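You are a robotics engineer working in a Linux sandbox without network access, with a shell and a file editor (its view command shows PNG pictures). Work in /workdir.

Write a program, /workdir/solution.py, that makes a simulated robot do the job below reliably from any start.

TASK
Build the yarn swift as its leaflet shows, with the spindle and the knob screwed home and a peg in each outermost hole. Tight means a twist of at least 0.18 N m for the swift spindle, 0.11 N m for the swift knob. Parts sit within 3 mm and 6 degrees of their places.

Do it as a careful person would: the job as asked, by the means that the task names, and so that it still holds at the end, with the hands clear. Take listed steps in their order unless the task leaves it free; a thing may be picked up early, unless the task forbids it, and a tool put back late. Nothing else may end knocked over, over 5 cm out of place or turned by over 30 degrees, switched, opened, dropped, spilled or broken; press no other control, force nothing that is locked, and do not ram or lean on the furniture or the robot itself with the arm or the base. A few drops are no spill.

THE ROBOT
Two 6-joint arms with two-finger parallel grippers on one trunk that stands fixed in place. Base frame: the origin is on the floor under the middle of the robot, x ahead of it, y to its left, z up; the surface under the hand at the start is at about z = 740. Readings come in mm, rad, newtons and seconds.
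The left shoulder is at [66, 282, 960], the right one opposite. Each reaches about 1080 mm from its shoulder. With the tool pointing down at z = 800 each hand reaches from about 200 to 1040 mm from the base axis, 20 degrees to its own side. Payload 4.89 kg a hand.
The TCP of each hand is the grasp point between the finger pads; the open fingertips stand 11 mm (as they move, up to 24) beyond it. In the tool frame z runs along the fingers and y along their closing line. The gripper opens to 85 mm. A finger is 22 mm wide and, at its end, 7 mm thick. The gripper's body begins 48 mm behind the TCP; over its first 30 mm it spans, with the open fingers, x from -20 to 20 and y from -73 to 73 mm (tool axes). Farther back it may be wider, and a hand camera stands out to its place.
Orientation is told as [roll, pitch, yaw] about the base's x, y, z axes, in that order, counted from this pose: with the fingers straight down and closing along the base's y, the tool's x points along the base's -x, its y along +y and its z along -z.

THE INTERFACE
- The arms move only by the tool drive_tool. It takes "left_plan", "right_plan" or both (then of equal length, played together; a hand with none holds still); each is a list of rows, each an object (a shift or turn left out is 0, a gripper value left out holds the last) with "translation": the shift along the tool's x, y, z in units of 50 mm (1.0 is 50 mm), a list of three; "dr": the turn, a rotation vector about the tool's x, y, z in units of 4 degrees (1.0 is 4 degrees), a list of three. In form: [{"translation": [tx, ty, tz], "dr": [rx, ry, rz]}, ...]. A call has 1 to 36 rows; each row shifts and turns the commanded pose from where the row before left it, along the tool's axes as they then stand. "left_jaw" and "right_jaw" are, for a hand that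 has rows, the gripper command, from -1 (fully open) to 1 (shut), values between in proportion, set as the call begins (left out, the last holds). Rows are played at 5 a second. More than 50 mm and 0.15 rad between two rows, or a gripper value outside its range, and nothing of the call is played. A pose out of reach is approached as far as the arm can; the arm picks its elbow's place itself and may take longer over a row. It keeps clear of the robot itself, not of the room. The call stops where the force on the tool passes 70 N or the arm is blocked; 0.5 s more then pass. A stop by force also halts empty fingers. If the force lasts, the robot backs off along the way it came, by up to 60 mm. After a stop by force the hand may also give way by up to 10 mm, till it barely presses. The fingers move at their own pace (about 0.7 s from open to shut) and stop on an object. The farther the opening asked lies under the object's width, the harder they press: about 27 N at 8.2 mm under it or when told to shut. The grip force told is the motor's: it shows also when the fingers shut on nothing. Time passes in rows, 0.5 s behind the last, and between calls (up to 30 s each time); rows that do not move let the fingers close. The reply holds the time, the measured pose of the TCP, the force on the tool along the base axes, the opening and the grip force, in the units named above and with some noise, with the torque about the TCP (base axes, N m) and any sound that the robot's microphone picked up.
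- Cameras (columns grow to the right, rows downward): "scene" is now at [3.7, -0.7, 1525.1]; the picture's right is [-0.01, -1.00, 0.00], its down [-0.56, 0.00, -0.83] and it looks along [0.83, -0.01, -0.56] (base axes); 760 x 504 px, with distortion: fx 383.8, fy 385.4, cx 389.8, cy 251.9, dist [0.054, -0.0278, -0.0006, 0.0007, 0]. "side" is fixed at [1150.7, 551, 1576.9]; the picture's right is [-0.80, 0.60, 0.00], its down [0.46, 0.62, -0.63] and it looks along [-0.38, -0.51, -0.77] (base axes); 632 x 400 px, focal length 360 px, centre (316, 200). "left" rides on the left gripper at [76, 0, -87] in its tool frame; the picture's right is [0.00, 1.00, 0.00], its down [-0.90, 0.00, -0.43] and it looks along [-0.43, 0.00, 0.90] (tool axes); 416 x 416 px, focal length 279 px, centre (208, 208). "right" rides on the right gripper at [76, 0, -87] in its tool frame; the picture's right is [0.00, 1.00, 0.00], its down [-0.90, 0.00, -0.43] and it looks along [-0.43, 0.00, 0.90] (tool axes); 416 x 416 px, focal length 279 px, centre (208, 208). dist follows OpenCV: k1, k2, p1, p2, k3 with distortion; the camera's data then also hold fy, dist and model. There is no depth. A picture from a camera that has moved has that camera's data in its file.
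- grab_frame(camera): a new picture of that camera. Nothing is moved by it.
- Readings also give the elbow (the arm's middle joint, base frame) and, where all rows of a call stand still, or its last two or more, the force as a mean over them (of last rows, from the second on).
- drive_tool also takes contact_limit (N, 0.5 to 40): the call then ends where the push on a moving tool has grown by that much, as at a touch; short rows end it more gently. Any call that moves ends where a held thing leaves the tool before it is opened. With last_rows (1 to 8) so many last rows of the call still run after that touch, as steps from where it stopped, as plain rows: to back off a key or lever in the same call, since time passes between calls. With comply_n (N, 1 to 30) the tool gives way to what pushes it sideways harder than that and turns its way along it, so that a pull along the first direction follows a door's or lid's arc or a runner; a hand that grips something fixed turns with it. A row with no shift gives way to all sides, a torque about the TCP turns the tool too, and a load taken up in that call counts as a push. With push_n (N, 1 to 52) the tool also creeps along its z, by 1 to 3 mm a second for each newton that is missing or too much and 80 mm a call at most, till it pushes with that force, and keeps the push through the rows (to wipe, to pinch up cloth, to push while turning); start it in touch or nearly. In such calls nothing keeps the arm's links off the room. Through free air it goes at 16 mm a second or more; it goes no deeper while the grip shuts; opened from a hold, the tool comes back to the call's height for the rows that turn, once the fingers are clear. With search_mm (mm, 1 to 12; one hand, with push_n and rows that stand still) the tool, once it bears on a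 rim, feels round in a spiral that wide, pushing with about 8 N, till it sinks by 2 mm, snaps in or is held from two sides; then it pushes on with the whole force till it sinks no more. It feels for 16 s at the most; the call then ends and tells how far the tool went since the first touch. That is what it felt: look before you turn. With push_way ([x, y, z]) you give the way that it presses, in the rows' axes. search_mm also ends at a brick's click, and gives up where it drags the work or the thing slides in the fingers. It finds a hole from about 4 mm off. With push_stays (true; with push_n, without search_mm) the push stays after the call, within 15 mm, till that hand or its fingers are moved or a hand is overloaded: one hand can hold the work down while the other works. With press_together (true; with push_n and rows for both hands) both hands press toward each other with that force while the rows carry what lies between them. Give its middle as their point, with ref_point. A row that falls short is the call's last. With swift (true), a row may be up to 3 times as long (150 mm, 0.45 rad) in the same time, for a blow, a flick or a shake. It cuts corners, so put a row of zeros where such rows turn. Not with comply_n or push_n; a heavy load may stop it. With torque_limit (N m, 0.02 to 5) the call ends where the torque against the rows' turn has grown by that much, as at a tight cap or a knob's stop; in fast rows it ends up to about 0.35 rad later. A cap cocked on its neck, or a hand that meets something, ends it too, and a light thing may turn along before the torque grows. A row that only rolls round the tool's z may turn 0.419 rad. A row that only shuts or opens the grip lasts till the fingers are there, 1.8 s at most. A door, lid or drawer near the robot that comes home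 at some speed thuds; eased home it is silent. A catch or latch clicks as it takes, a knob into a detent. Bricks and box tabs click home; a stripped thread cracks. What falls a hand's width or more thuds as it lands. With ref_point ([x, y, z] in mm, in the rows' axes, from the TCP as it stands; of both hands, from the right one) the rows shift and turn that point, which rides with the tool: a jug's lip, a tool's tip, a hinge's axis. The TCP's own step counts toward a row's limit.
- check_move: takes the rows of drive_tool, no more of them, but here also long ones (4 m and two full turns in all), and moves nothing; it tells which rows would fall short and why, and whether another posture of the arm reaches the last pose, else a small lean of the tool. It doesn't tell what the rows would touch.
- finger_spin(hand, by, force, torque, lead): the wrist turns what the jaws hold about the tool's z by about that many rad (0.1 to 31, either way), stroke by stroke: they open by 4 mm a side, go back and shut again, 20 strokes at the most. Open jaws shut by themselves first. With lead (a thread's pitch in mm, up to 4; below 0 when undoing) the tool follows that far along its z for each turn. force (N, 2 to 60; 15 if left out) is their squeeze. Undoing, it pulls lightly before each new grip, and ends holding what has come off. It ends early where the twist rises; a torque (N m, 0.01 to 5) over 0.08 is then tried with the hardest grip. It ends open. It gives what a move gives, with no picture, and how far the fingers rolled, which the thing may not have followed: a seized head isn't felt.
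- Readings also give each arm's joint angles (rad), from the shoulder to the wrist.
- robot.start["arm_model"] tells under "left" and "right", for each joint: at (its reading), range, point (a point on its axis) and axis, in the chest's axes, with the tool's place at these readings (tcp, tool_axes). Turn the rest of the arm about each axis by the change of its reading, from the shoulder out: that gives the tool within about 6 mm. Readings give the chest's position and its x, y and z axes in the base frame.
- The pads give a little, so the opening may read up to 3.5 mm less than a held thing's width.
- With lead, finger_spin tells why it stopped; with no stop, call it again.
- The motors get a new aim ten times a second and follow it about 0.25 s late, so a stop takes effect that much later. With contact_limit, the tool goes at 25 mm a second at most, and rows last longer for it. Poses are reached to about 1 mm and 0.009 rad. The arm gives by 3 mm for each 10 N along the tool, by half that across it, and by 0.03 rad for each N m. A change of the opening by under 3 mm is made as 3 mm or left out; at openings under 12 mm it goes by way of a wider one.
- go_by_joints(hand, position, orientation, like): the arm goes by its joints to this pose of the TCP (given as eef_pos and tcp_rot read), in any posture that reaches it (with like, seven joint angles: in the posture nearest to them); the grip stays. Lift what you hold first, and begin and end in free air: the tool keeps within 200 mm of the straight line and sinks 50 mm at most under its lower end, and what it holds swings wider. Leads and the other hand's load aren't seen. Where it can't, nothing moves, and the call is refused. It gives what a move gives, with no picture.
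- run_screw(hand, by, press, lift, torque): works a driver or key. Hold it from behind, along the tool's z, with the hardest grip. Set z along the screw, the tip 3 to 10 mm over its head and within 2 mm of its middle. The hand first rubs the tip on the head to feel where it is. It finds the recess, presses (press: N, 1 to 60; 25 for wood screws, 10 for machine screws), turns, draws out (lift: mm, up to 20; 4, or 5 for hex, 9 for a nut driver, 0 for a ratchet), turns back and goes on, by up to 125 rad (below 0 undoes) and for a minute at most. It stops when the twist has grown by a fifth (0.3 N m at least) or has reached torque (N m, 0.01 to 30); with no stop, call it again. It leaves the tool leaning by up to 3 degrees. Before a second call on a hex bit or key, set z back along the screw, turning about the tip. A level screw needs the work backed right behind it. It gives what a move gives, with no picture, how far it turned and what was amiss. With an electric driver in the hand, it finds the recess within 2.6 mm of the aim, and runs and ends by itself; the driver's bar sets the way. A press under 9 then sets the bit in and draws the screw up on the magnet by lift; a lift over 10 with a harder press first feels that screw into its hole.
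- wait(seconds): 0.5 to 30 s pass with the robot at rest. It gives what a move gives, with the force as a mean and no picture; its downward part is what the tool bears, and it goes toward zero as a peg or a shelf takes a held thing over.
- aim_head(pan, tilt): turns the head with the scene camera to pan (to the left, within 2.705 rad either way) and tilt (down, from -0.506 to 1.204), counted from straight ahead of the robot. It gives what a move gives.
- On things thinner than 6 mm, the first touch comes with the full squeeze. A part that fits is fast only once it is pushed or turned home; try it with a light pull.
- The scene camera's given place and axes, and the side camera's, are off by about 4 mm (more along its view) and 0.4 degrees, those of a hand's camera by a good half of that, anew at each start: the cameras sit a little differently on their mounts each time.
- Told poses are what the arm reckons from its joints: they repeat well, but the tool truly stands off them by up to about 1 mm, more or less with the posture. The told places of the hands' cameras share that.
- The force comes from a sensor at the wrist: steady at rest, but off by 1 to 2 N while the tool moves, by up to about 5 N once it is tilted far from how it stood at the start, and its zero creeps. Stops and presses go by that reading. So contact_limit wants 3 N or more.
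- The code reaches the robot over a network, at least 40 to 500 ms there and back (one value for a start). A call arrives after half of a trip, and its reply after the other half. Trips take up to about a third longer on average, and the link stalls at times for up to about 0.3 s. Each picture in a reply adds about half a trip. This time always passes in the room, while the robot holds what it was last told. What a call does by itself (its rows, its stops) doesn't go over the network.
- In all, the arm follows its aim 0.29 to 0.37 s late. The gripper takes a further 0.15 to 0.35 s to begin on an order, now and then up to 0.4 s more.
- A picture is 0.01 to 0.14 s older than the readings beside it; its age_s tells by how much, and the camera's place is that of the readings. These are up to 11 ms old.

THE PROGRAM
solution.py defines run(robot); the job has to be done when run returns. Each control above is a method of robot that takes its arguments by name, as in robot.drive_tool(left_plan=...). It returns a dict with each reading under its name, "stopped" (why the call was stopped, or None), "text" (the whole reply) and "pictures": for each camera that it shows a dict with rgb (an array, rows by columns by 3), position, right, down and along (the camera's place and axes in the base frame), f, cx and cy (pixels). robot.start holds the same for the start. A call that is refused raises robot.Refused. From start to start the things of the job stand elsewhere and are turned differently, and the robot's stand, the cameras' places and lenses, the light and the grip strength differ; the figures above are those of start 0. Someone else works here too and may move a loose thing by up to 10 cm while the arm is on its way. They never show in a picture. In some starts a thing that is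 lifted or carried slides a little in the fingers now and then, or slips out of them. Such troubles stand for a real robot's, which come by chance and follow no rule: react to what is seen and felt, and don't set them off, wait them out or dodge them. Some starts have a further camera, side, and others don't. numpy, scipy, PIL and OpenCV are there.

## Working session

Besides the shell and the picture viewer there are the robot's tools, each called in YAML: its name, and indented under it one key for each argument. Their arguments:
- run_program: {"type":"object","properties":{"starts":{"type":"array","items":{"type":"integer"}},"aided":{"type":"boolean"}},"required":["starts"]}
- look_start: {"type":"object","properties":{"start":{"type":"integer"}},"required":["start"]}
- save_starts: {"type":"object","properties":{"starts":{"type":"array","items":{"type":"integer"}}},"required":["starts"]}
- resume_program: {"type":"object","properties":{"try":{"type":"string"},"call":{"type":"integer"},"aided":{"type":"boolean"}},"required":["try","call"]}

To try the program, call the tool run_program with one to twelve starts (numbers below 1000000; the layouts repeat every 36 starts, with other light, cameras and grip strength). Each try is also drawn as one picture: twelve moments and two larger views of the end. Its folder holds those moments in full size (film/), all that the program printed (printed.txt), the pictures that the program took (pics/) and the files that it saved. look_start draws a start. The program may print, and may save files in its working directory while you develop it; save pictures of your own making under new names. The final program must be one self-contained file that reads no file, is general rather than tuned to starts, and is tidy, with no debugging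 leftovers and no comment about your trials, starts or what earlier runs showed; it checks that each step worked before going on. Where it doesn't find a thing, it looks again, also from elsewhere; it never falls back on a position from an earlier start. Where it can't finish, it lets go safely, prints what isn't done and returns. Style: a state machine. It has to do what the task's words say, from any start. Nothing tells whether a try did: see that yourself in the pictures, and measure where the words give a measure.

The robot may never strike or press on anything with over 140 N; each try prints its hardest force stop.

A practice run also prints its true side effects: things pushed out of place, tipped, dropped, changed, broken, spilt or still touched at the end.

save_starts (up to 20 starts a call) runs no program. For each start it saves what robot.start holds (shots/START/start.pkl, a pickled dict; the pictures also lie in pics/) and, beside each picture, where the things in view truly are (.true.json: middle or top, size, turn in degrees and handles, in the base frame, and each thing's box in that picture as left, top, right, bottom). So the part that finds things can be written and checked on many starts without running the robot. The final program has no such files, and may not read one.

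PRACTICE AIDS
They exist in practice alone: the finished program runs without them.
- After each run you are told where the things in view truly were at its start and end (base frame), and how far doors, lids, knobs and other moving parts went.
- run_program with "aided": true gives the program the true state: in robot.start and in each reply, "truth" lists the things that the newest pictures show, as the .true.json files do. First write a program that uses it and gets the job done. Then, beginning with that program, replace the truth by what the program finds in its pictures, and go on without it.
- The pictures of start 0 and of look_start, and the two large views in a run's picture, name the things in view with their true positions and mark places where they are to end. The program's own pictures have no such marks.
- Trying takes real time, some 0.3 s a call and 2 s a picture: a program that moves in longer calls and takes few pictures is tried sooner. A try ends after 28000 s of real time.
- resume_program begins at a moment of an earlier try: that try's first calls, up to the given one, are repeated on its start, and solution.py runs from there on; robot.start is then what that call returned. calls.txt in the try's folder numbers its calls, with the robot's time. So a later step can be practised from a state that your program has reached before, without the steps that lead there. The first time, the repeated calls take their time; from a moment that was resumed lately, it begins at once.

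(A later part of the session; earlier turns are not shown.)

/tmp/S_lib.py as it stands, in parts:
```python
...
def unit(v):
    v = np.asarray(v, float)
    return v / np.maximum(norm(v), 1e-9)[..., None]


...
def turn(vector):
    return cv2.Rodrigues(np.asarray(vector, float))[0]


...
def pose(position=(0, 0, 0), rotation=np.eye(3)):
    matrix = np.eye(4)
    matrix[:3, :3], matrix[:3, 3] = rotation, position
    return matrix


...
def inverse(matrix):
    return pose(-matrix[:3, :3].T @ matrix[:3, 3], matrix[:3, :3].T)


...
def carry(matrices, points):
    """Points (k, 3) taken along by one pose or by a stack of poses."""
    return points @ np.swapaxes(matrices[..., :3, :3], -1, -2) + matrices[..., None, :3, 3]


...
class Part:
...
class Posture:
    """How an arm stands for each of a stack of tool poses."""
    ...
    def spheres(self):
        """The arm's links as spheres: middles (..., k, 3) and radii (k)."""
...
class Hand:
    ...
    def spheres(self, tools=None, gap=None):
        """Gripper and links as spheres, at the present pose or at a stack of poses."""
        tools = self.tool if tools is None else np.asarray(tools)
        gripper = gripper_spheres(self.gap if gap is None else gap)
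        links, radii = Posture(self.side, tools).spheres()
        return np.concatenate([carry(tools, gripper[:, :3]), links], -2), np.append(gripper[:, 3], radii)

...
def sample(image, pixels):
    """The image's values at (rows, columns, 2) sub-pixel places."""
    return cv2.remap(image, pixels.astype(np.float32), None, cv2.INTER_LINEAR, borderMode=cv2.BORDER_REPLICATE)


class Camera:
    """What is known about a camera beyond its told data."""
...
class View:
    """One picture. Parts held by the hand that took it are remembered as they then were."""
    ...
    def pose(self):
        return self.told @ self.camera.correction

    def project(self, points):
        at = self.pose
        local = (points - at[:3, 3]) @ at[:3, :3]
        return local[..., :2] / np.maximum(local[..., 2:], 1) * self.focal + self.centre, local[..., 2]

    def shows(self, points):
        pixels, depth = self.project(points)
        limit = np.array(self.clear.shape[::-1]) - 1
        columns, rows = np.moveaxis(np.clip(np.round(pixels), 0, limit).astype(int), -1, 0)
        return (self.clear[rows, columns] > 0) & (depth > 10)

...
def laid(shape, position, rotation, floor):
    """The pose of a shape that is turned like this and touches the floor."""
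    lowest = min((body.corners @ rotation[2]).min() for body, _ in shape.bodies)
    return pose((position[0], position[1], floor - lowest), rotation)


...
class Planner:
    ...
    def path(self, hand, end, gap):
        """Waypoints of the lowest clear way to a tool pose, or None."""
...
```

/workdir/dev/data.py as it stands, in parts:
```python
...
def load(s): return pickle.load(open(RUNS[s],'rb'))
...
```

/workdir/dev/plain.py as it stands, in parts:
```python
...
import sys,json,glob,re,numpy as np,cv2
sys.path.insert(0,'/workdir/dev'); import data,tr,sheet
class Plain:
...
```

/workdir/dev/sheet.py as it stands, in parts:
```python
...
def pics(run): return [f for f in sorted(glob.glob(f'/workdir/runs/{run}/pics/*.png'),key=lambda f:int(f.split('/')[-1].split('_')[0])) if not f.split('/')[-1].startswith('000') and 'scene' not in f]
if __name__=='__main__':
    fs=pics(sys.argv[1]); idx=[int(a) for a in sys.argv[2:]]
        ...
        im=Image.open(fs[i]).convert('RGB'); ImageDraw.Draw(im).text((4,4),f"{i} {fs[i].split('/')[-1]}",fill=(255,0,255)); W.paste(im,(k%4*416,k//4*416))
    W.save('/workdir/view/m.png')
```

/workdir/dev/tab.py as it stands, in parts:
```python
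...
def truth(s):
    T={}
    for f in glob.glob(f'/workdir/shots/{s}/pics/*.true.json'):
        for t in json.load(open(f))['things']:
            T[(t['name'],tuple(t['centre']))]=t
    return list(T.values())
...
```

```bash
cd /workdir; cat > /tmp/env.py <<'E'
import glob,json
from PIL import Image, ImageDraw
import sys
def sheet(starts,out,cam='scene'):
    W=Image.new('RGB',(4*475,3*315))
    for k,s in enumerate(starts):
        f=glob.glob(f'/workdir/shots/{s}/pics/*_{cam}.png')
        if not f: continue
        im=Image.open(f[0]).convert('RGB').resize((475,315)); 
        t=json.load(open(f[0][:-3]+'true.json'))
        b=[x for x in t['things'] if 'board' in x['name']]
        ImageDraw.Draw(im).text((4,4),f"{s} {b[0]['centre'] if b else ''} {b[0]['yaw'] if b else ''}",fill=(255,0,255)); W.paste(im,(k%4*475,k//4*315))
    W.save(out)
sheet(range(0,12),'/workdir/view/e0.png');sheet(range(12,24),'/workdir/view/e1.png');sheet(range(24,36),'/workdir/view/e2.png')
E
python /tmp/env.py; cat src/e_finding.py
```

```text
# --------------------------------------------------------------------------
# Finding things whose place is not known
# --------------------------------------------------------------------------

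GOOD_FIT = 0.5
FAINT_FIT = 0.33  # what a part still reaches against a ground of its own colour


def ground(board, point):
    """The height of the board or the table at this point."""
    local = carry(inverse(board.pose), np.asarray(point, float)[None])[0]
    return BOARD_TOP if np.all(np.abs(local[:2]) < BOARD_SIZE[:2] / 2) else TABLE_TOP


def laid(shape, position, rotation, floor):
    """The pose of a shape that is turned like this and touches the floor."""
    lowest = min((body.corners @ rotation[2]).min() for body, _ in shape.bodies)
    return pose((position[0], position[1], floor - lowest), rotation)


def rested(part, board):
    """The nearest pose in which the part lies or stands squarely on the board, the table or the holder."""
    rotation, floor = part.pose[:3, :3], ground(board, part.position)
    if part.shape.is_bar:
        upper = max((sign * rotation[:, i] for i in (1, 2) for sign in (1, -1)), key=lambda face: face[2])
    elif abs(part.axis[2]) > 0.7:
        upper, floor = part.axis * np.sign(part.axis[2]), floor + HOLDER_FLOOR * (part.shape is PEG)
    else:
        upper = UP - part.axis * part.axis[2]
    return laid(part.shape, part.position, swing(upper, UP) @ rotation, floor)


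def silhouette(view, parts, colours):
    """The pixels that the parts' bodies of these colours cover, with a margin."""
    covered = np.zeros_like(view.clear)
    for part in parts:
        for body, colour in part.shape.bodies:
            pixels, depth = view.project(carry(part.pose, body.corners))
            if colour in colours and depth.min() > 10:
                cv2.fillConvexPoly(covered, cv2.convexHull(np.round(pixels).astype(np.int32)), 1)
    return cv2.dilate(covered, np.ones((5, 5), np.uint8)) > 0


def colour_map(views, colour, cells, heights, known):
    """How much the cells (rows, columns, 2) show this colour, but for the known parts that have it.

    A view does not count against a cell that a known part hides from it.
    """
    total, count = np.zeros((2, *cells.shape[:2]), np.float32)
    alike = ("brown", "red") if colour in ("brown", "red") else (colour,)
    for view in views:
        parts = [part for part in known + [view.held] if part and part.shape is not BOARD]
        like = view.likeness(colour) * ~silhouette(view, parts, alike)
        weight = np.where(silhouette(view, parts, COLOURS), np.maximum(like, 0.15), np.float32(1))
        if colour == "pale":
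            like = like - 2 * np.clip(0.7 - view.brightness / cv2.blur(view.brightness, (17, 17)), 0, 1)
        for height in heights:
            points = np.dstack([cells, np.full(cells.shape[:2], height)])
            seen, pixels = view.shows(points), view.project(points)[0]
            total += seen * sample(like * weight, pixels)
            count += seen * sample(weight, pixels)
    return total / (count + 0.3)


def stencil(length, width, yaw, cell, holes=()):
    """Weights that answer to a patch of this size with a border of another colour."""
    half = int(np.hypot(length, width) / 2 / cell) + 6
    x, y = np.mgrid[-half:half + 1, -half:half + 1] * cell
    along, across = x * np.cos(yaw) + y * np.sin(yaw), y * np.cos(yaw) - x * np.sin(yaw)
    if length == width:
        excess = np.hypot(along, across) - width / 2
    else:
        excess = np.maximum(np.abs(along) - length / 2, np.abs(across) - width / 2)
    inside, border = excess < 0, (excess > 2 * cell) & (excess < 5.5 * cell)
    weights = inside / inside.sum() - (1.3 if length == width else 0.8) * border / border.sum()
    for place in holes:
        hole = np.hypot(along - place, across) < 3.5
        weights += 0.6 / len(holes) * (inside / inside.sum() - hole / hole.sum())
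    return weights.astype(np.float32)


def peaks(image, cells, length, width, yaws, count, holes=()):
    """The places and turns at which such a patch shows best: [(x, y, yaw)]."""
    cell = cells[1, 0, 0] - cells[0, 0, 0]
    answers = np.array([cv2.filter2D(image, -1, stencil(length, width, yaw, cell, holes),
                                     borderType=cv2.BORDER_CONSTANT) for yaw in yaws])
    best, found = answers.max(0), []
    while len(found) < count and best.max() > 0.12:
        index = np.unravel_index(best.argmax(), best.shape)
        yaw = yaws[answers[(slice(None), *index)].argmax()]
        found.append((*cells[index], yaw))
        offset = (cells - cells[index]) @ turn(UP * yaw)[:2, :2]
        best[(np.abs(offset[..., 0]) < 0.3 * length + 8) & (np.abs(offset[..., 1]) < 0.5 * width + 6)] = 0
    return found


def cells_within(low, high, cell):
    return np.stack(np.mgrid[low[0]:high[0]:cell, low[1]:high[1]:cell], -1)


def work_area(board):
    return cells_within(board.position - [280, 560, 0], board.position + [236, 560, 0], 2.0)


def best_views(views, point, count=4):
    """The nearest few of the views that show this point."""
    showing = [view for view in views if view.shows(point)]
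    return sorted(showing, key=lambda view: norm(view.pose[:3, 3] - point))[:count]


def attitudes(shape, yaw):
    """The ways in which a shape may come to rest, as rotations."""
    def around(tilt, count):
        return [turn(UP * (yaw + 2 * np.pi * i / count)) @ turn(LEFT * tilt * DEG) for i in range(count)]

    if shape.is_bar:
        return [turn(UP * yaw) @ turn(AHEAD * roll * DEG) for roll in (0, 180, 25, -25, 155, -155, 90, -90)]
    if shape is WASHER:
        return around(0, 1) + around(25, 3) + around(90, 3)
    if shape is KNOB:
        return around(0, 1) + around(180, 1) + around(90, 8)
    if shape is SPINDLE:
        return around(0, 1) + around(90, 10) + around(45, 6)
    return around(0, 1) + around(90, 2)


def sunk(part, others):
    """How deep the part would lie in the table or in these others; below 0 if it would touch nothing."""
    points = part.shape.surface
    if part.shape in (PEG, SPINDLE) and part.axis[2] > 0.95:
        pin = norm(points[:, :2]) < 4.5
        return max(-clearance(carry(part.pose, points[~pin]), 0.0, others, 12.0),
                   min(-clearance(carry(part.pose, points[pin]), 0.0, others, 12.0), 0))
    return -clearance(carry(part.pose, points), 0.0, others, 12.0)


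def settle(part, views, others, board, score):
    """Lets the part rest squarely if it nearly does or if the pictures allow it; returns its fit."""
    flat = Part(part.name, part.shape, rested(part, board))
    tilt, drop = norm(turn_vector(flat.pose[:3, :3] @ part.pose[:3, :3].T)), abs(flat.position[2] - part.position[2])
    if tilt < 35 * DEG and drop < 7:
        flat_score = fit([flat], views, others, RESTING, (5, 3, 2))
        if flat_score > score - (0.2 if tilt < 6 * DEG and drop < 3.5 else 0.06) and sunk(flat, others + [board]) < 2.5:
            part.pose = flat.pose
            return max(score, flat_score + 0.02)
    return score


def overhang(part, others):
    """How far the part's middle lies outside the points that would bear it."""
    points = carry(part.pose, part.shape.surface)
    room = clearance(points[:, None], 0.0, others, 12.0)
    bearing_points = points[room < max(room.min(), 0) + 3, :2].astype(np.float32)
    return max(-cv2.pointPolygonTest(cv2.convexHull(bearing_points), tuple(part.middle[:2]), True), 0)


def oddness(part, others):
    """How much a fit counts less because the part would hardly rest like this."""
    tilt = angle_between(part.axis, UP) / DEG
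    restful = (0, 90) if part.shape in (PEG, SPINDLE) else (0, 90, 180)
    leaning = min(min(abs(tilt - rest) for rest in restful) / 25, 1)
    depth = sunk(part, others)
    toppling = min(overhang(part, others) / 8, 1) if leaning > 0.6 else 0
    on_edge = (part.shape is WASHER) * (1 - abs(part.axis[2])) ** 2
    within_another = np.mean(clearance(carry(part.pose, part.shape.surface[:, None] / 2), 0.0, others, 1.0) < -1) > 0.5
    return (0.06 * leaning + 0.1 * toppling + 0.2 * on_edge + 0.6 * within_another
            + 0.03 * max(depth - 3, 0) + 0.01 * max(-depth - 4, 0))


def farther_along(part, views, others):
    """The best fit (score, pose) of a long part shifted along itself, where its long edges fit just as well."""
    here, finds = part.pose, [(0.0, part.pose)]
    if part.shape.is_bar or part.shape is PEG and abs(part.axis[2]) < 0.5:
        for way, shift in grid((1, -1), range(25, 101, 15)):
            part.pose = moved(here, way * shift * part.lengthwise)
            score = fit([part], views, others, RESTING, (12, 8, 4, 2))
            if norm(part.position - here[:3, 3]) > 12:
                finds.append((score, part.pose))
            part.pose = here
    return max(finds, key=first)


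def recognise(part, views, others, board, spot, yaw, lift=0.0):
    """Tries each way of lying at a spot and gives the part the best; returns how well it fits."""
    others = [other for other in others if other is not part and other.pose is not None]
    solid, guesses = others + [board], [part.pose] * (part.pose is not None)
    for rotation in attitudes(part.shape, yaw):
        middle = np.array([*spot[:2], 0]) - rotation @ part.shape.middle
        guesses.append(laid(part.shape, middle, rotation, ground(board, middle) + lift))

    def rough(guess):
        trial = Part(part.name, part.shape, guess)
        return fit([trial], views, others, FREE, (10, 8, 4)) - oddness(trial, solid), trial.pose

    def fine(guess):
        trial = Part(part.name, part.shape, guess)
        score = settle(trial, views, others, board, fit([trial], views, others, FREE, (6, 4, 3, 2)))
        return score - oddness(trial, solid), trial.pose

    finds = [fine(at) for _, at in sorted(map(rough, guesses), key=first, reverse=True)[:4]]
    score, part.pose = max(finds, key=first)
    if part.shape.radius > 30:
        finds += [fine(moved(part.pose, shift * part.lengthwise)) for shift in (-18, -8, 8, 18)]
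        finds += [fine(farther_along(part, views, others)[1])] if score > FAINT_FIT else []
    score, part.pose = max(finds, key=first)
    if part.shape is WASHER and part.axis[2] < 0:
        part.pose = part.pose @ FLIP
    return score


def search(part, views, others, board, lift=0.0):
    """Looks for the part all over the board and round it; returns how well the best find fits."""
    shape = part.shape
    others = [other for other in others if other is not part and other.pose is not None]
    cells = work_area(board)
    yaws = np.arange(0, np.pi, 3 * DEG)
    if shape.is_bar:
        holes = sorted({middle[0] for middle, _, _ in shape.rims}) if shape is ARM else ()
        patches = [([shape.size[2]], *shape.size[:2], yaws, holes)]
    elif shape is PEG:
        patches = [([35, 55, 75, 95], 13, 13, [0.0], ()), ([4], 95, 13, yaws[::3], ())]
    else:
        patches = [([min(shape.radius, 30) / 2], shape.band[2], shape.band[2], [0.0], ())]
    finds = [(0.0, None)]
    for heights, length, width, turns, holes in patches:
        heights = np.add(heights, BOARD_TOP + lift)
        image = colour_map(views, shape.colour, cells, heights, others)
        for x, y, yaw in peaks(image, cells, length, width, turns, 6, holes):
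            trial = Part(part.name, shape)
            score = recognise(trial, best_views(views, np.array([x, y, heights.mean()])), others, board,
                              (x, y), yaw, lift + HOLDER_FLOOR * (len(heights) > 1))
            finds.append((score - 0.08 * sum(norm(trial.position - miss) < 30 for miss in part.misses), trial.pose))
            if max(score for score, _ in finds) > 0.75:
                break
    score, at = max(finds, key=first)
    part.pose = at if score > GOOD_FIT else None
    return score


def search_on(bars, part, views, others, board):
    """Looks for the part all along the tops of bars, for when it has their colour and shows as no patch."""
    finds = [(0.0, None)]
    for base in bars:
        top, reach = carry(base.pose, base.shape.surface)[:, 2].max(), 0.45 * base.shape.size[0] * base.lengthwise
        for spot in line(base.position - reach, base.position + reach, 20):
            trial = Part(part.name, part.shape)
            score = recognise(trial, best_views(views, spot), others, board, spot, bearing(reach),
                              top - ground(board, spot))
            finds.append((score - 0.08 * sum(norm(trial.position - miss) < 30 for miss in part.misses), trial.pose))
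    score, at = max(finds, key=first)
    part.pose = at if score > GOOD_FIT else None


def find_board(board, view):
    cells = cells_within((400, -900), (1300, 900), 5.0)
    image = colour_map([view], "green", cells, [BOARD_TOP], [])
    for x, y, yaw in peaks(image, cells, *BOARD_SIZE[:2], np.arange(-20, 21, 2) * DEG, 1):
        board.pose = laid(BOARD, (x, y), turn(UP * yaw), TABLE_TOP)
        return fit([board], [view], (), RESTING, (10, 6, 3))
    return 0.0


def find_holder(holder, pegs, views, others):
    """The holder has the board's colour, so it is looked for under the row of pegs."""
    places = np.array([peg.position for peg in pegs])
    middle = places.mean(0)
    along = np.linalg.svd(places - middle)[2][0]
    trials = []
    for way in (along, -along):
        end = middle + way * ((places - middle) @ way).min()
        trial = Part(holder.name, HOLDER, laid(HOLDER, end + 50 * way, turn(UP * bearing(way)), BOARD_TOP))
        score = fit([trial], best_views(views, middle), others, (1, 1, *RESTING[2:5], 0.01), (3, 2))
        trials.append((score, trial.pose))
    holder.pose = max(trials, key=first)[1]


def tell_feet_apart(swift_foot, cross_foot, views, others):
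    """The feet differ only by the insert in the notch of the swift foot."""
    def insert_shows(at):
        views_of_it = best_views(views, at[:3, 3])
        plain, insert = (fit([Part("foot", shape, at)], views_of_it, others, FIXED, (2,))
                         for shape in (CROSS_FOOT, SWIFT_FOOT))
        return (at[2, 2] > 0.5) * (1 + insert - plain)

    if insert_shows(cross_foot.pose) > insert_shows(swift_foot.pose):
        swift_foot.pose, cross_foot.pose = cross_foot.pose, swift_foot.pose
```

View /workdir/view/e2.png

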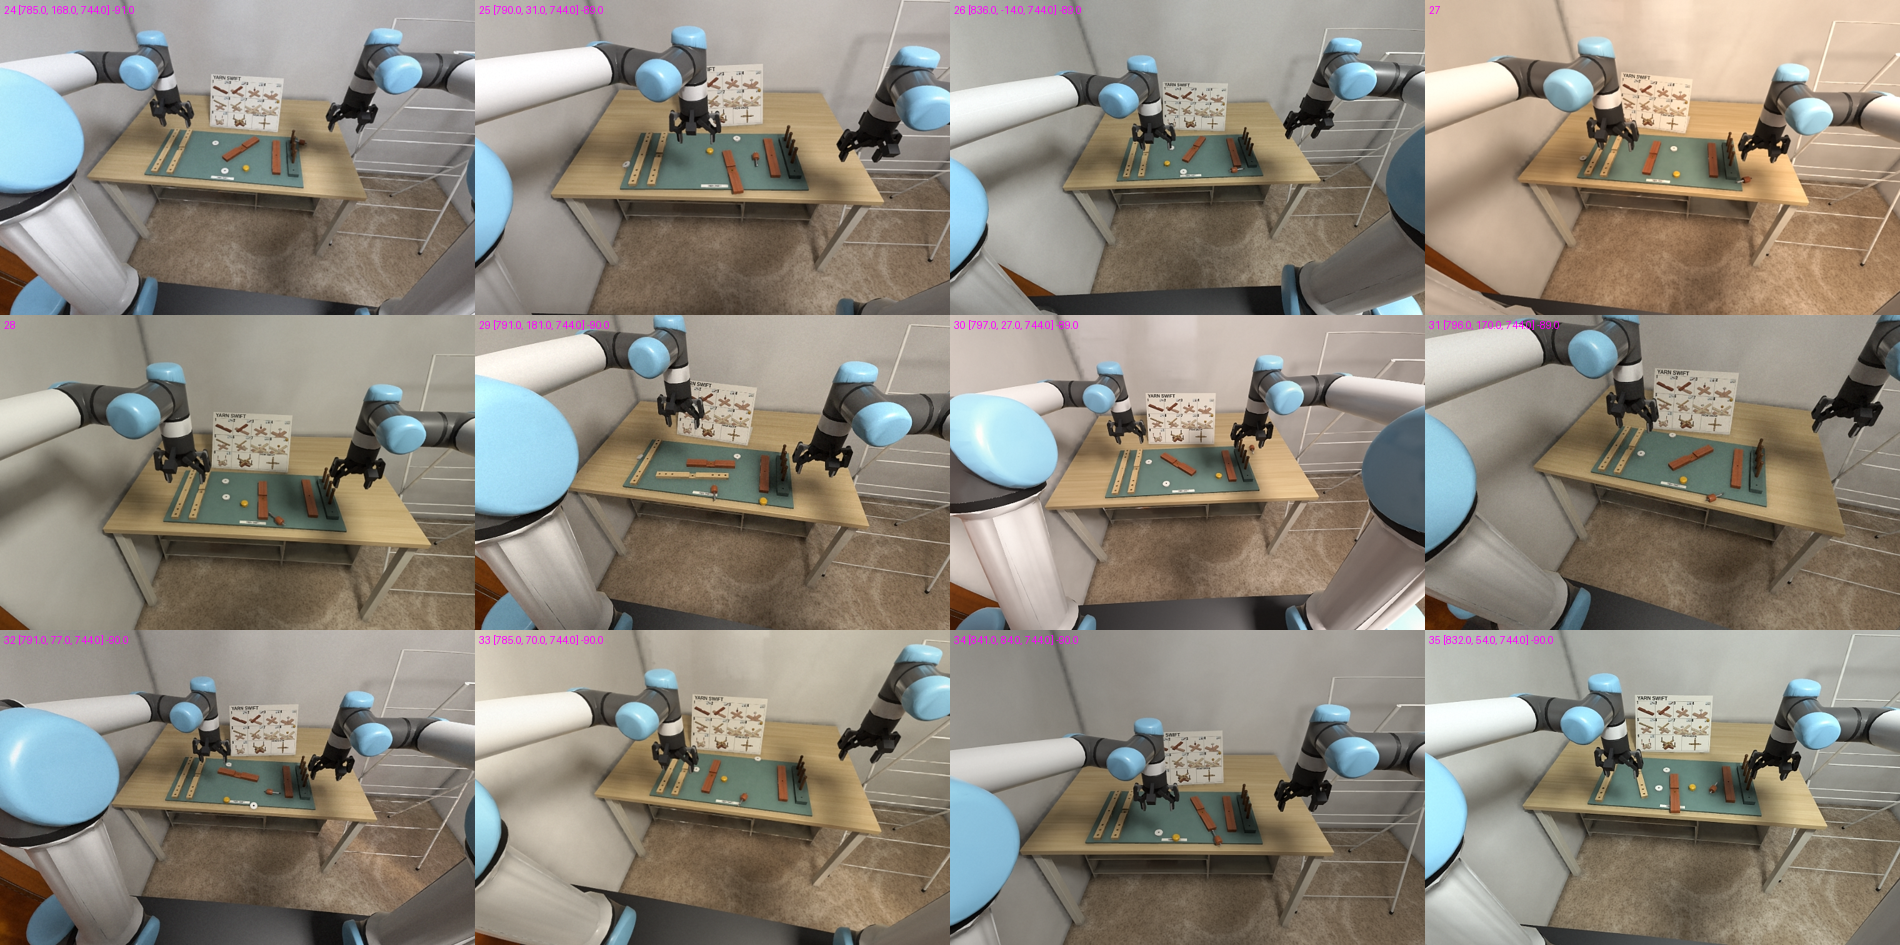

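```bash
cd /workdir; cat > /tmp/env2.py <<'E'
import glob,json,sys,numpy as np,cv2
sys.path.insert(0,'/workdir/dev'); import data
S=data.lib()
def load(s,cam='scene'):
    f=glob.glob(f'/workdir/shots/{s}/pics/*_{cam}.png')
    if not f: return None
    f=f[0]; pic=json.load(open(f[:-3]+'json')); pic['rgb']=cv2.imread(f)[...,::-1]
    b=None
    for g in glob.glob(f'/workdir/shots/{s}/pics/*.true.json'):
        for x in json.load(open(g))['things']:
            if 'board' in x['name']: b=x
    if b is None: return None
    board=S.Part('board',S.BOARD,S.laid(S.BOARD,b['centre'][:2],S.turn(S.UP*(b['yaw']+90)*S.DEG),S.TABLE_TOP))
    return S.View(pic,S.Camera(),board),board
if __name__=='__main__':
    # plane sweep in the board frame: planes y=const, mean picture over starts
    V=[v for v in (load(s) for s in list(range(36))+list(range(200,260))) if v]
    print(len(V))
    ims=[]
    for y in (-640,-680,-720,-760,-800,-850,-900,-1000):
        X,Z=np.meshgrid(np.arange(-700,800,3.),np.arange(1700,300,-3.))
        acc=[]
        for v,b in V:
            P=np.dstack([X,np.full(X.shape,y),Z-744.5]).reshape(-1,3); P=S.carry(b.pose,P).reshape(*X.shape,3)
            g=v.rgb.mean(-1); g=np.clip(g/cv2.blur(g,(15,15))-1,-0.3,0.3).astype(np.float32)
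            acc.append(np.where(v.shows(P),S.sample(g,v.project(P)[0]),np.nan))
        m=np.nan_to_num(np.nanmean(acc,0))
        im=np.clip(128+m*1500,0,255).astype(np.uint8); cv2.putText(im,str(y),(5,20),0,0.7,255,2); ims.append(im)
    cv2.imwrite('/workdir/view/m.png',np.vstack([np.hstack(ims[:4]),np.hstack(ims[4:])]))
E
export OMP_NUM_THREADS=1 OPENBLAS_NUM_THREADS=1; python /tmp/env2.py 2>&1 | tail -3; python - <<'E'
from PIL import Image
import glob
W=Image.new('RGB',(1520,1008+0))
for k,(s,c) in enumerate([(30,'scene'),(35,'scene'),(24,'scene'),(0,'side')]):
    W.paste(Image.open(glob.glob(f'/workdir/shots/{s}/pics/*_{c}.png')[0]).convert('RGB'),(k%2*760,k//2*504))
W.save('/workdir/view/e0.png')
E
```

```text
/tmp/env2.py:27: RuntimeWarning: Mean of empty slice
  m=np.nan_to_num(np.nanmean(acc,0))
85
```

View /workdir/view/m.png

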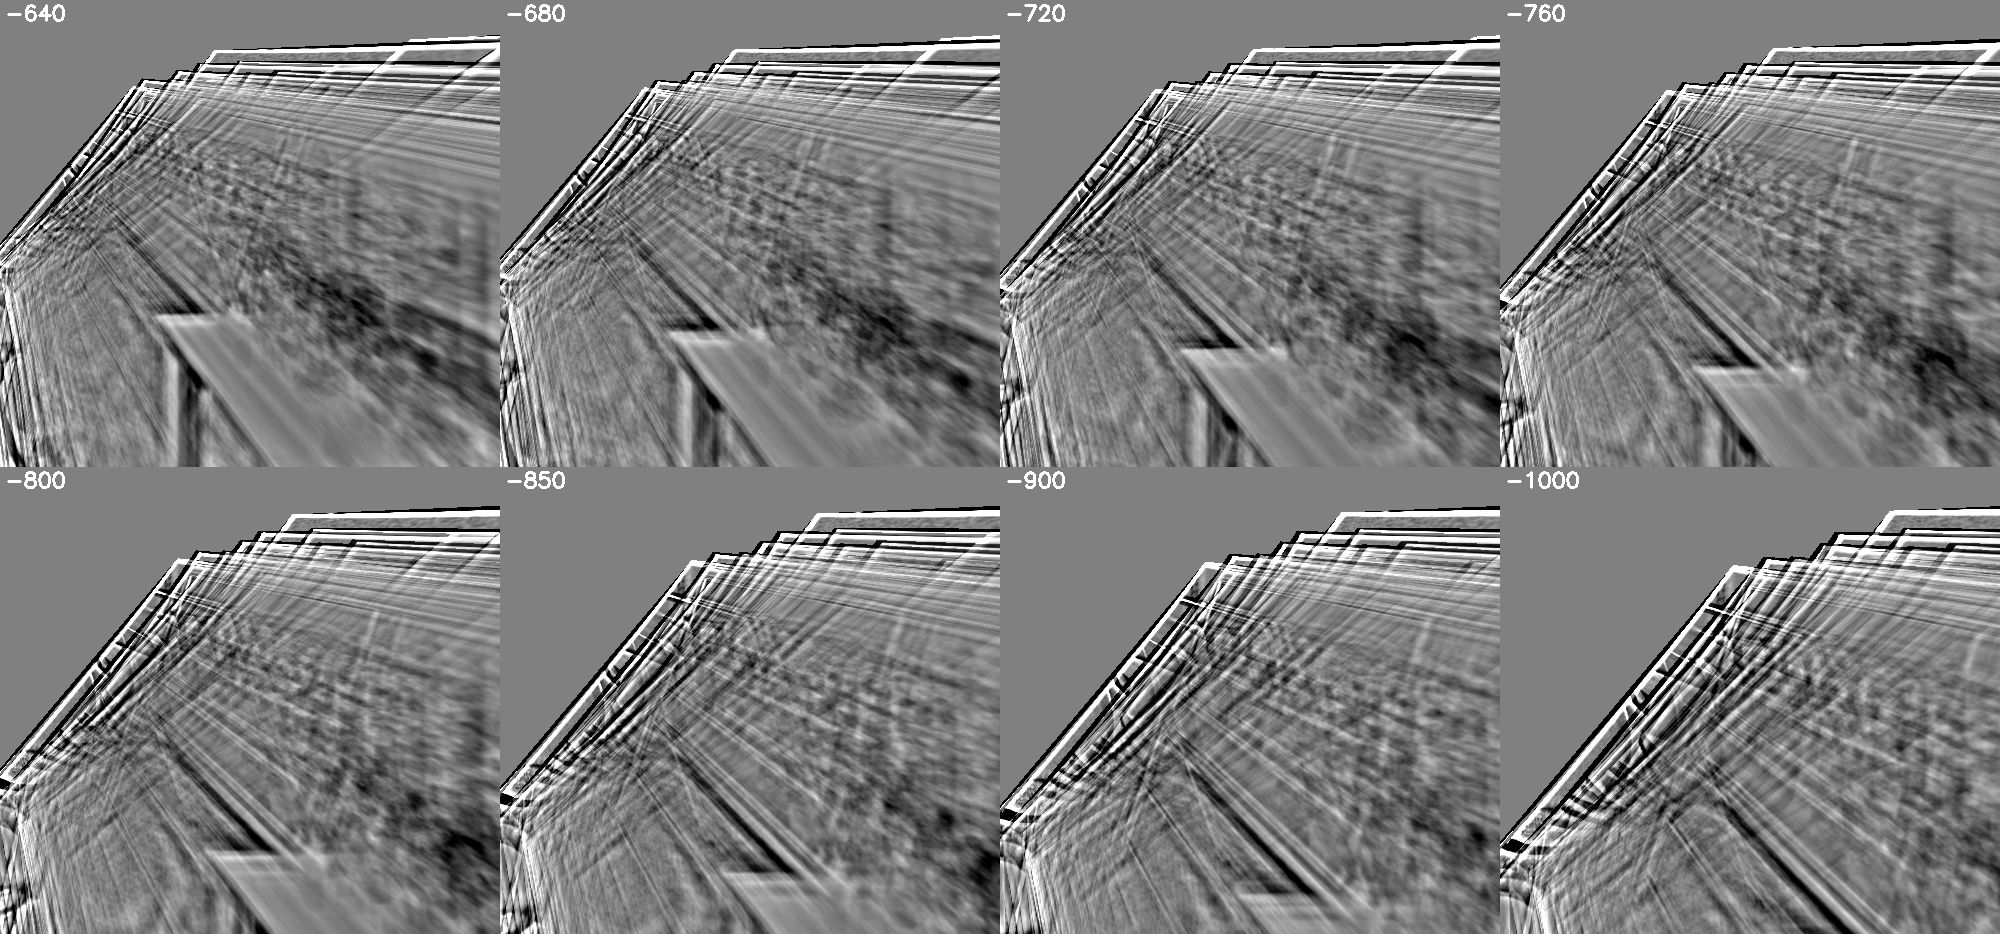

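View /workdir/view/e0.png

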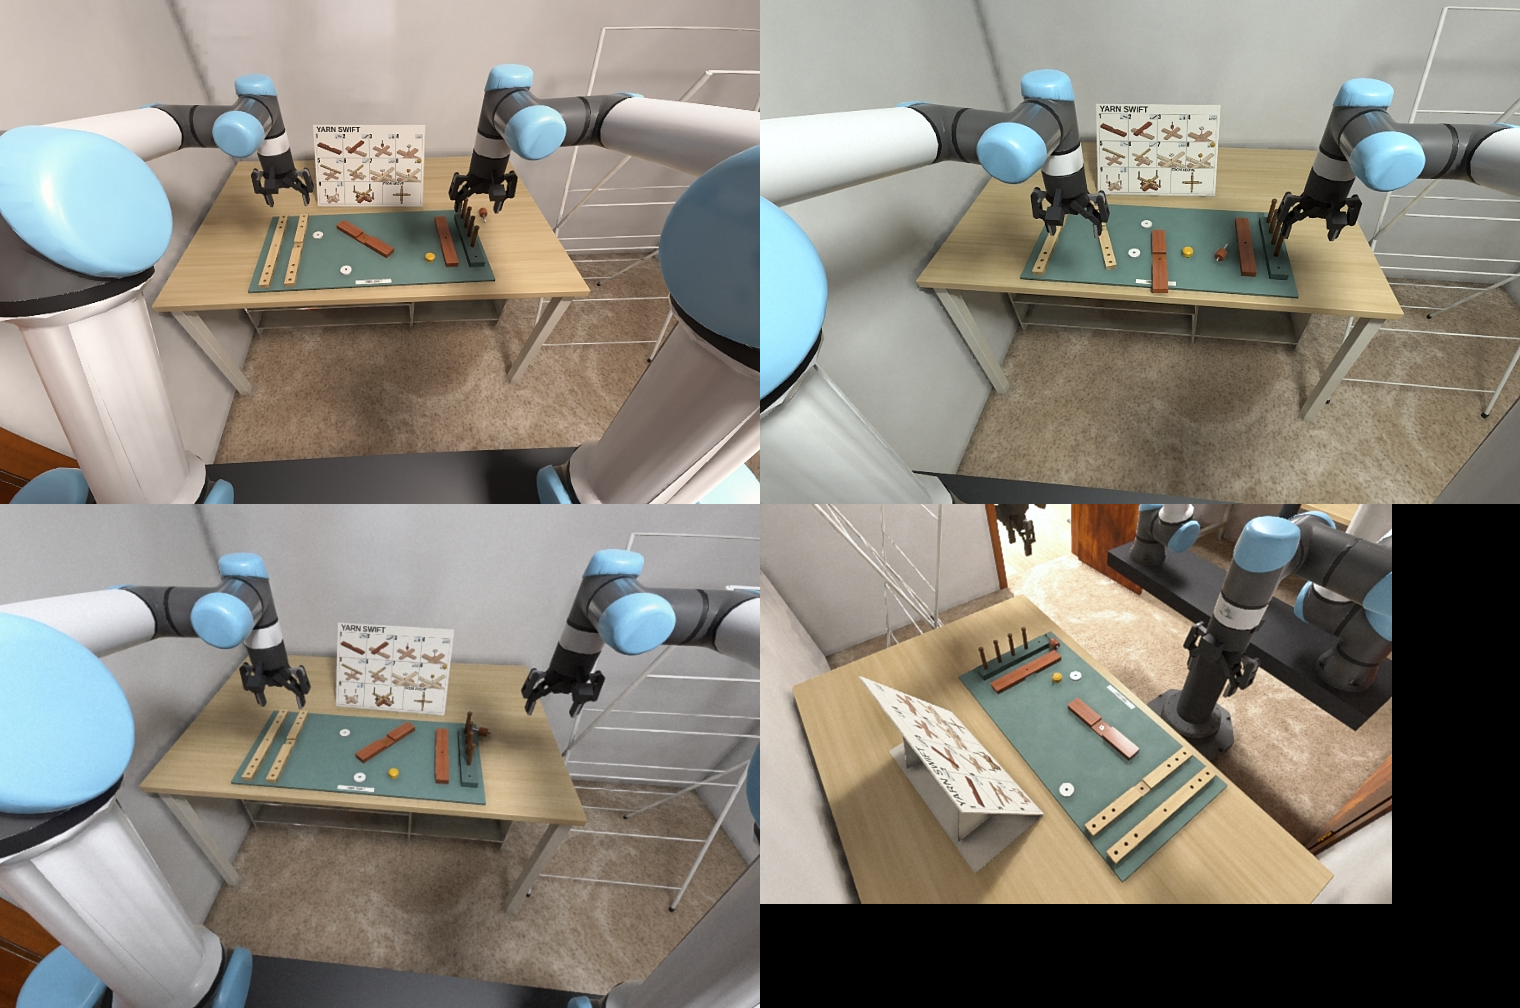

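```bash
cd /workdir; cat > /tmp/env3.py <<'E'
import sys; sys.path.insert(0,'/tmp')
from env2 import *
def ray(s,px,cam='scene'):
    f=glob.glob(f'/workdir/shots/{s}/pics/*_{cam}.png')[0]; pic=json.load(open(f[:-3]+'json'))
    v,b=load(s,cam)
    K=np.array([[pic['f'],0,pic['cx']],[0,pic.get('fy',pic['f']),pic['cy']],[0,0,1.]])
    u=cv2.undistortPoints(np.array([[px]],float),K,np.array(pic.get('dist') or [0]*5,float))[0,0]
    T=S.inverse(b.pose)@v.told
    return T[:3,3]+[0,0,744.5],S.unit(T[:3,:3]@[u[0],u[1],1])
def tri(obs):
    A=np.zeros((3,3));B=np.zeros(3)
    for o in obs:
        p,d=ray(*o); M=np.eye(3)-np.outer(d,d); A+=M;B+=M@p
    return np.linalg.solve(A,B).round()
def onz(o,z):
    p,d=ray(*o); return (p+d*(z-p[2])/d[2]).round()
print('far top',tri([(30,(604,29)),(35,(684,8)),(24,(632,31))]))
print('near top',tri([(30,(709,72)),(24,(730,84))]))
for o in [(35,(586,400)),(24,(529,391)),(30,(649,360)),(35,(724,416)),(24,(671,406))]: print('foot',o,onz(o,0))
for o in [(30,(153,307)),(30,(590,292)),(35,(157,284)),(35,(643,314)),(24,(140,285)),(24,(586,317)),(30,(519,156)),(24,(520,165)),(0,(262,90),'side'),(0,(33,182),'side'),(0,(572,372),'side')]: print('table',o,onz(o,740))
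for o in [(30,(238,396)),(30,(216,455)),(35,(234,393)),(35,(200,468)),(24,(237,383)),(24,(207,420))]: print('wall foot',o,onz(o,0))
for s in (30,35,24,26,29): print(s,ray(s,(380,250))[0].round())
b=S.laid(S.BOARD,(832,54),np.eye(3),740)
from scipy.spatial.transform import Rotation as R
tool=S.pose([931.6,-322.7,882.3],R.from_euler('xyz',[0.002,-0.78,1.567]).as_matrix()@S.TOOL_DOWN)
m,r=S.Posture(-1,tool).spheres()
print(np.column_stack([m-[832,54,0],r,m[:,1]-54-r]).round())
for side in (1,-1):
    m,r=S.Posture(side,S.pose((480,400*side,1020),S.TOOL_DOWN)).spheres(); print(np.column_stack([m,r]).round()[[0,4,5,13,14,17]])
E
export OMP_NUM_THREADS=1; python /tmp/env3.py; grep -n -i -B2 -A6 "airer\|leant" runs/043_start395/*.txt | head -40; grep -i -h "block" runs/*/printed.txt | sort | uniq -c | sort -rn | head -20
```

```text
far top [  20. -539. 1357.]
near top [-273. -561. 1356.]
foot (35, (586, 400)) [ -75. -799.    0.]
foot (24, (529, 391)) [ -84. -729.    0.]
foot (30, (649, 360)) [ -122. -1363.    -0.]
foot (35, (724, 416)) [  -93. -1323.     0.]
foot (24, (671, 406)) [  -74. -1328.     0.]
table (30, (153, 307)) [-202.  639.  740.]
table (30, (590, 292)) [-234. -669.  740.]
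table (35, (157, 284)) [-211.  645.  740.]
table (35, (643, 314)) [-206. -640.  740.]
table (24, (140, 285)) [-237.  641.  740.]
table (24, (586, 317)) [-201. -648.  740.]
table (30, (519, 156)) [ 621. -762.  740.]
table (24, (520, 165)) [ 609. -602.  740.]
table (0, (262, 90), 'side') [-237. -647.  740.]
table (0, (33, 182), 'side') [ 596. -679.  740.]
table (0, (572, 372), 'side') [-180.  652.  740.]
wall foot (30, (238, 396)) [-170.  648.    0.]
wall foot (30, (216, 455)) [-401.  671.    0.]
wall foot (35, (234, 393)) [-168.  666.    0.]
wall foot (35, (200, 468)) [-449.  679.    0.]
wall foot (24, (237, 383)) [-203.  607.    0.]
wall foot (24, (207, 420)) [-368.  661.    0.]
30 [-801.  -17. 1509.]
35 [-835.  -47. 1510.]
24 [-786. -174. 1509.]
26 [-838.   26. 1511.]
29 [-795. -168. 1509.]
[[-555. -389. 1054.   62. -451.]
 [-509. -400. 1077.   62. -462.]
 [-463. -411. 1101.   62. -473.]
 [-416. -422. 1124.   62. -484.]
 [-370. -433. 1148.   62. -495.]
 [-401. -564. 1148.   62. -626.]
 [-355. -575. 1139.   56. -631.]
 [-308. -586. 1130.   56. -642.]
 [-261. -598. 1121.   56. -654.]
 [-214. -609. 1112.   56. -665.]
 [-167. -620. 1104.   56. -676.]
 [-120. -632. 1095.   56. -688.]
 [ -74. -643. 1086.   56. -699.]
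 [ -27. -654. 1077.   79. -733.]
 [ -27. -654. 1077.   79. -733.]
 [ -15. -604. 1077.   48. -652.]
 [  -3. -554. 1077.   48. -602.]
 [   9. -504. 1077.   48. -552.]
 [ -24. -517. 1084.   48. -565.]
 [  17. -527. 1074.   48. -575.]
 [  58. -537. 1064.   48. -585.]
 [  99. -547. 1054.   48. -595.]
 [  99. -547. 1054.   48. -595.]
 [  99. -557. 1065.   48. -605.]]
[[  60.  281. 1169.   62.]
 [  24.  270. 1378.   62.]
 [ -13.  399. 1378.   62.]
 [ 347.  502. 1262.   79.]
 [ 347.  502. 1262.   79.]
 [ 389.  353. 1262.   48.]]
[[  60. -281. 1169.   62.]
 [  24. -270. 1378.   62.]
 [ -13. -399. 1378.   62.]
 [ 347. -502. 1262.   79.]
 [ 347. -502. 1262.   79.]
 [ 389. -353. 1262.   48.]]
      7 Setback while trying to screw the knob home: the right arm was stopped: stopped in row 9 (right hand): the arm was blocked (forearm on something outside); the commanded pose is now the measured one
      7 Setback while trying to screw the knob home: the right arm was stopped: stopped in row 4 (right hand): the arm was blocked (forearm on something outside); the commanded pose is now the measured one
      2 Setback while trying to screw the knob home: the right arm was stopped: stopped in row 8 (right hand): the arm was blocked (forearm on something outside); the commanded pose is now the measured one
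      2 Setback while trying to screw the knob home: the right arm was stopped: stopped in row 5 (right hand): the arm was blocked (forearm on something outside); the commanded pose is now the measured one
      1 stopped in row 27 (right hand): the arm was blocked; the commanded pose is now the measured one
      1 Setback while trying to stand a peg in each outermost hole: the right arm was stopped: stopped in row 27 (right hand): the arm was blocked; the commanded pose is now the measured one
      1 Setback while trying to screw the knob home: the right arm was stopped: stopped in row 3 (right hand): the arm was blocked (forearm on something outside); the commanded pose is now the measured one
```

```bash
cd /workdir; cat src/a_geometry.py | sed -n 1,161p; ls runs/043_start395 runs/043_start395/pics | head -30; head -c 1500 runs/043_start395/calls.txt
```

```text
"""Builds the yarn swift of the leaflet with two arms.

The program keeps a model of where every part lies, fits that model to the hand
cameras' pictures, and plans each grip against it. A state machine (class Job)
goes through the leaflet's steps and checks each one before it goes on.
Lengths are in mm, angles in rad, poses are 4 x 4 matrices in the base frame.
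"""
import itertools
from collections import Counter
from dataclasses import dataclass
from enum import Enum

import cv2
import numpy as np
from scipy.spatial.transform import Rotation

# --------------------------------------------------------------------------
# Geometry
# --------------------------------------------------------------------------

AHEAD, LEFT, UP = np.eye(3)
DEG = np.pi / 180


def first(items):
    return items[0]


def norm(v):
    return np.linalg.norm(v, axis=-1)


def unit(v):
    v = np.asarray(v, float)
    return v / np.maximum(norm(v), 1e-9)[..., None]


def heading(angle):
    return np.array([np.cos(angle), np.sin(angle), 0.0])


def bearing(v):
    return np.arctan2(v[1], v[0])


def wrap(angle, period=2 * np.pi):
    return (angle + period / 2) % period - period / 2


def angle_between(a, b):
    return np.arccos(np.clip(np.sum(unit(a) * unit(b), -1), -1, 1))


def turn(vector):
    return cv2.Rodrigues(np.asarray(vector, float))[0]


def turn_vector(rotation):
    return Rotation.from_matrix(rotation).as_rotvec()


def swing(a, b):
    """The least turn that takes direction a to direction b."""
    axis = np.cross(a, b)
    if norm(axis) < 1e-9:
        axis = np.cross(a, [0.6, 0.48, 0.64])
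    return turn(unit(axis) * angle_between(a, b))


def axes(z, x):
    """The rotation with this z axis, and its x axis as near to x as can be."""
    z = unit(z)
    x = unit(x - z * np.dot(x, z))
    return np.stack([x, np.cross(z, x), z], 1)


def pose(position=(0, 0, 0), rotation=np.eye(3)):
    matrix = np.eye(4)
    matrix[:3, :3], matrix[:3, 3] = rotation, position
    return matrix


FLIP = pose(rotation=turn(AHEAD * np.pi))


def face_up(axis):
    """The half turn, if any, that brings the z of a part with this axis to the top."""
    return np.eye(4) if axis[2] > 0 else FLIP


def inverse(matrix):
    return pose(-matrix[:3, :3].T @ matrix[:3, 3], matrix[:3, :3].T)


def moved(matrix, shift):
    result = np.array(matrix, float)
    result[..., :3, 3] += shift
    return result


def backed(tool, distance):
    return moved(tool, -distance * tool[..., :3, 2])


def turned(matrix, rotation, about=None):
    about = matrix[:3, 3] if about is None else about
    return pose(about + rotation @ (matrix[:3, 3] - about), rotation @ matrix[:3, :3])


def carry(matrices, points):
    """Points (k, 3) taken along by one pose or by a stack of poses."""
    return points @ np.swapaxes(matrices[..., :3, :3], -1, -2) + matrices[..., None, :3, 3]


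def grid(*values):
    return np.array(list(itertools.product(*values)), float)


def line(a, b, spacing):
    a, b = np.asarray(a, float), np.asarray(b, float)
    return np.linspace(a, b, int(np.ceil(norm(b - a) / spacing)) + 1)


def ring(radius, height, count=24):
    angles = np.arange(count) * 2 * np.pi / count
    return np.stack([radius * np.cos(angles), radius * np.sin(angles), np.full(count, height)], 1)


class Box:
    def __init__(self, low, high):
        self.low, self.high = np.array(low, float), np.array(high, float)
        self.corners = grid(*zip(low, high))

    def distance(self, points):
        excess = np.maximum(self.low - points, points - self.high)
        return norm(np.maximum(excess, 0)) + np.minimum(excess.max(-1), 0)

    def surface(self):
        edges = [(a, b) for a, b in itertools.combinations(self.corners, 2) if np.sum(a != b) == 1]
        return np.unique(np.vstack([line(a, b, 14) for a, b in edges]), axis=0)


class Round:
    """A convex body turned about z, given as (height, diameter) pairs."""

    def __init__(self, *profile):
        self.profile = np.array(profile, float)
        self.corners = np.vstack([ring(d / 2, z) for z, d in profile])

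    def distance(self, points):
        heights, diameters = self.profile.T
        z = points[..., 2]
        radial = norm(points[..., :2]) - np.interp(z, heights, diameters) / 2
        axial = np.maximum(heights[0] - z, z - heights[-1])
        return np.hypot(np.maximum(radial, 0), np.maximum(axial, 0)) + np.minimum(np.maximum(radial, axial), 0)

    def surface(self):
        heights, diameters = self.profile.T
        levels = np.union1d(heights, np.arange(heights[0], heights[-1], 12))
        widths = np.interp(levels, heights, diameters)
        return np.vstack([ring(d / 2, z, 12 if d > 16 else 6) for z, d in zip(levels, widths)])
runs/043_start395:
calls.txt
film
film.png
pics
printed.txt
solution.py

runs/043_start395/pics:
000_left.json
000_left.png
000_right.json
000_right.png
000_scene.json
000_scene.png
000_side.json
000_side.png
005_scene.json
005_scene.png
007_left.json
007_left.png
009_left.json
009_left.png
012_left.json
012_left.png
014_left.json
014_left.png
017_left.json
017_left.png
019_left.json
1 2.2 s drive_tool
2 4.3 s drive_tool
3 5.5 s aim_head
4 5.6 s grab_frame
5 7.8 s drive_tool
6 8.0 s grab_frame
7 9.6 s drive_tool
8 9.7 s grab_frame
9 11.8 s drive_tool
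10 11.9 s grab_frame
11 13.6 s drive_tool
12 13.7 s grab_frame
13 20.2 s drive_tool
14 20.3 s grab_frame
15 22.7 s drive_tool
16 22.9 s grab_frame
17 25.3 s drive_tool
18 25.5 s grab_frame
19 27.9 s drive_tool
20 28.1 s grab_frame
21 30.5 s drive_tool
22 30.6 s grab_frame
23 34.8 s drive_tool
24 37.0 s drive_tool
25 37.1 s grab_frame
26 38.7 s drive_tool
27 38.9 s grab_frame
28 40.9 s drive_tool
29 41.0 s grab_frame
30 42.7 s drive_tool
31 42.8 s grab_frame
32 50.3 s drive_tool
33 50.4 s grab_frame
34 52.9 s drive_tool
35 53.0 s grab_frame
36 55.5 s drive_tool
37 55.6 s grab_frame
38 58.0 s drive_tool
39 58.2 s grab_frame
40 60.6 s drive_tool
41 60.8 s grab_frame
42 86.2 s drive_tool
43 86.4 s grab_frame
44 91.2 s drive_tool
45 91.4 s grab_frame
46 97.0 s drive_tool
47 100.3 s drive_tool
48 100.4 s grab_frame
49 102.4 s drive_tool
50 105.5 s drive_tool
51 108.3 s drive_tool
52 108.5 s grab_frame
53 110.1 s drive_tool
54 110.3 s grab_frame
55 112.3 s drive_tool
56 112.5 s grab_frame
57 114.3 s drive_tool
58 114.4 s grab_frame
59 117.9 s drive_tool
60 121.0 s drive_tool
61 121.2 s grab_frame
62 122.9 s drive_tool
63 123.0 s grab_frame
64 125.2 s drive_tool
65 125.4 s grab_frame
66 127.0 s drive_tool
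67 127.2 s grab_frame
68 131.8 s drive_tool
69 131.9 s grab_frame
70 136.9 s drive_tool
71 137.1 s grab_frame
72 
```

```bash
cd /workdir; cat > /tmp/env4.py <<'E'
import sys; sys.path.insert(0,'/tmp')
from env2 import *
B={}
for s in range(36):
    for ss in [s]+[k for k in range(200,260) if k%36==s]:
        for g in glob.glob(f'/workdir/shots/{ss}/pics/*.true.json'):
            for x in json.load(open(g))['things']:
                if 'board' in x['name']: B[s]=S.laid(S.BOARD,x['centre'][:2],S.turn(S.UP*(x['yaw']+90)*S.DEG),S.TABLE_TOP)
print({s:tuple(B[s][:2,3].astype(int).tolist()) for s in B})
import pickle; pickle.dump(B,open('/tmp/boards.pkl','wb'))
rows=[]
for run in sorted(glob.glob('/workdir/runs/0[34]*_start*')):
    s=int(run.split('start')[-1])%36
    if s not in B: continue
    worst={'left':(999,),'right':(999,)}
    for f in glob.glob(run+'/pics/*.json'):
        c=f.split('_')[-1][:-5]
        if c not in worst or '/000_' in f: continue
        pic=json.load(open(f)); tool=S.pose(pic['position'],np.stack([pic[k] for k in('right','down','along')],1))@S.inverse(S.CAMERA_MOUNT)
        m,r=S.Posture(1 if c=='left' else -1,tool).spheres(); m=S.carry(S.inverse(B[s]),m)
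        d=(660-m[:,1]-r) if c=='left' else np.hypot(np.maximum(-110-m[:,0],0),np.maximum(m[:,1]+730,0))-r
        i=d.argmin()
        if d[i]<worst[c][0]: worst[c]=(round(d[i]),f.split('/')[-1][:-5],m[i].round().tolist())
    if min(worst['left'][0],worst['right'][0])<70: print(run.split('/')[-1],worst)
E
export OMP_NUM_THREADS=1; python /tmp/env4.py; grep -l "forearm on something" runs/*/printed.txt
```

```text
{0: (788, 72), 1: (789, 80), 2: (846, 72), 3: (781, 88), 4: (794, 64), 5: (797, 31), 6: (838, 63), 7: (785, 170), 8: (836, 9), 9: (796, 151), 10: (784, 16), 11: (836, 26), 12: (839, 114), 13: (780, 272), 14: (796, 157), 15: (849, 67), 16: (835, 149), 17: (792, -3), 18: (842, -12), 19: (790, 123), 20: (830, 111), 21: (785, 170), 22: (794, 186), 23: (837, 62), 24: (785, 168), 25: (790, 31), 26: (836, -14), 27: (835, 120), 29: (791, 181), 30: (797, 27), 31: (796, 170), 32: (791, 77), 33: (785, 70), 34: (841, 84), 35: (832, 54)}
032_start123 {'left': (129, '268_left', [-117.0, 452.0, 473.0]), 'right': (56, '143_right', [-43.0, -595.0, 319.0])}
032_start133 {'left': (-8, '311_left', [-190.0, 589.0, 309.0]), 'right': (173, '476_right', [-50.0, -478.0, 413.0])}
032_start137 {'left': (-12, '274_left', [-134.0, 593.0, 308.0]), 'right': (129, '432_right', [-59.0, -522.0, 376.0])}
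033_start147 {'left': (137, '238_left', [-121.0, 444.0, 474.0]), 'right': (22, '106_right', [-94.0, -629.0, 339.0])}
033_start154 {'left': (2, '274_left', [-161.0, 579.0, 308.0]), 'right': (139, '113_right', [-128.0, -513.0, 347.0])}
036_start298 {'left': (3, '303_left', [-166.0, 578.0, 310.0]), 'right': (147, '142_right', [-10.0, -504.0, 347.0])}
036_start303 {'left': (119, '294_left', [-185.0, 462.0, 517.0]), 'right': (53, '152_right', [-43.0, -598.0, 318.0])}
036_start320 {'left': (60, '432_left', [-90.0, 521.0, 295.0]), 'right': (160, '469_right', [-72.0, -491.0, 342.0])}
038_start385 {'left': (-10, '307_left', [-193.0, 591.0, 307.0]), 'right': (173, '444_right', [2.0, -478.0, 413.0])}
043_start389 {'left': (-8, '332_left', [-136.0, 589.0, 306.0]), 'right': (129, '485_right', [-57.0, -522.0, 377.0])}
044_start395 {'left': (134, '442_left', [-482.0, 447.0, 519.0]), 'right': (-3, '440_right', [-28.0, -654.0, 333.0])}
runs/020_start0/printed.txt
runs/020_start13/printed.txt
runs/020_start27/printed.txt
runs/033_start150/printed.txt
```

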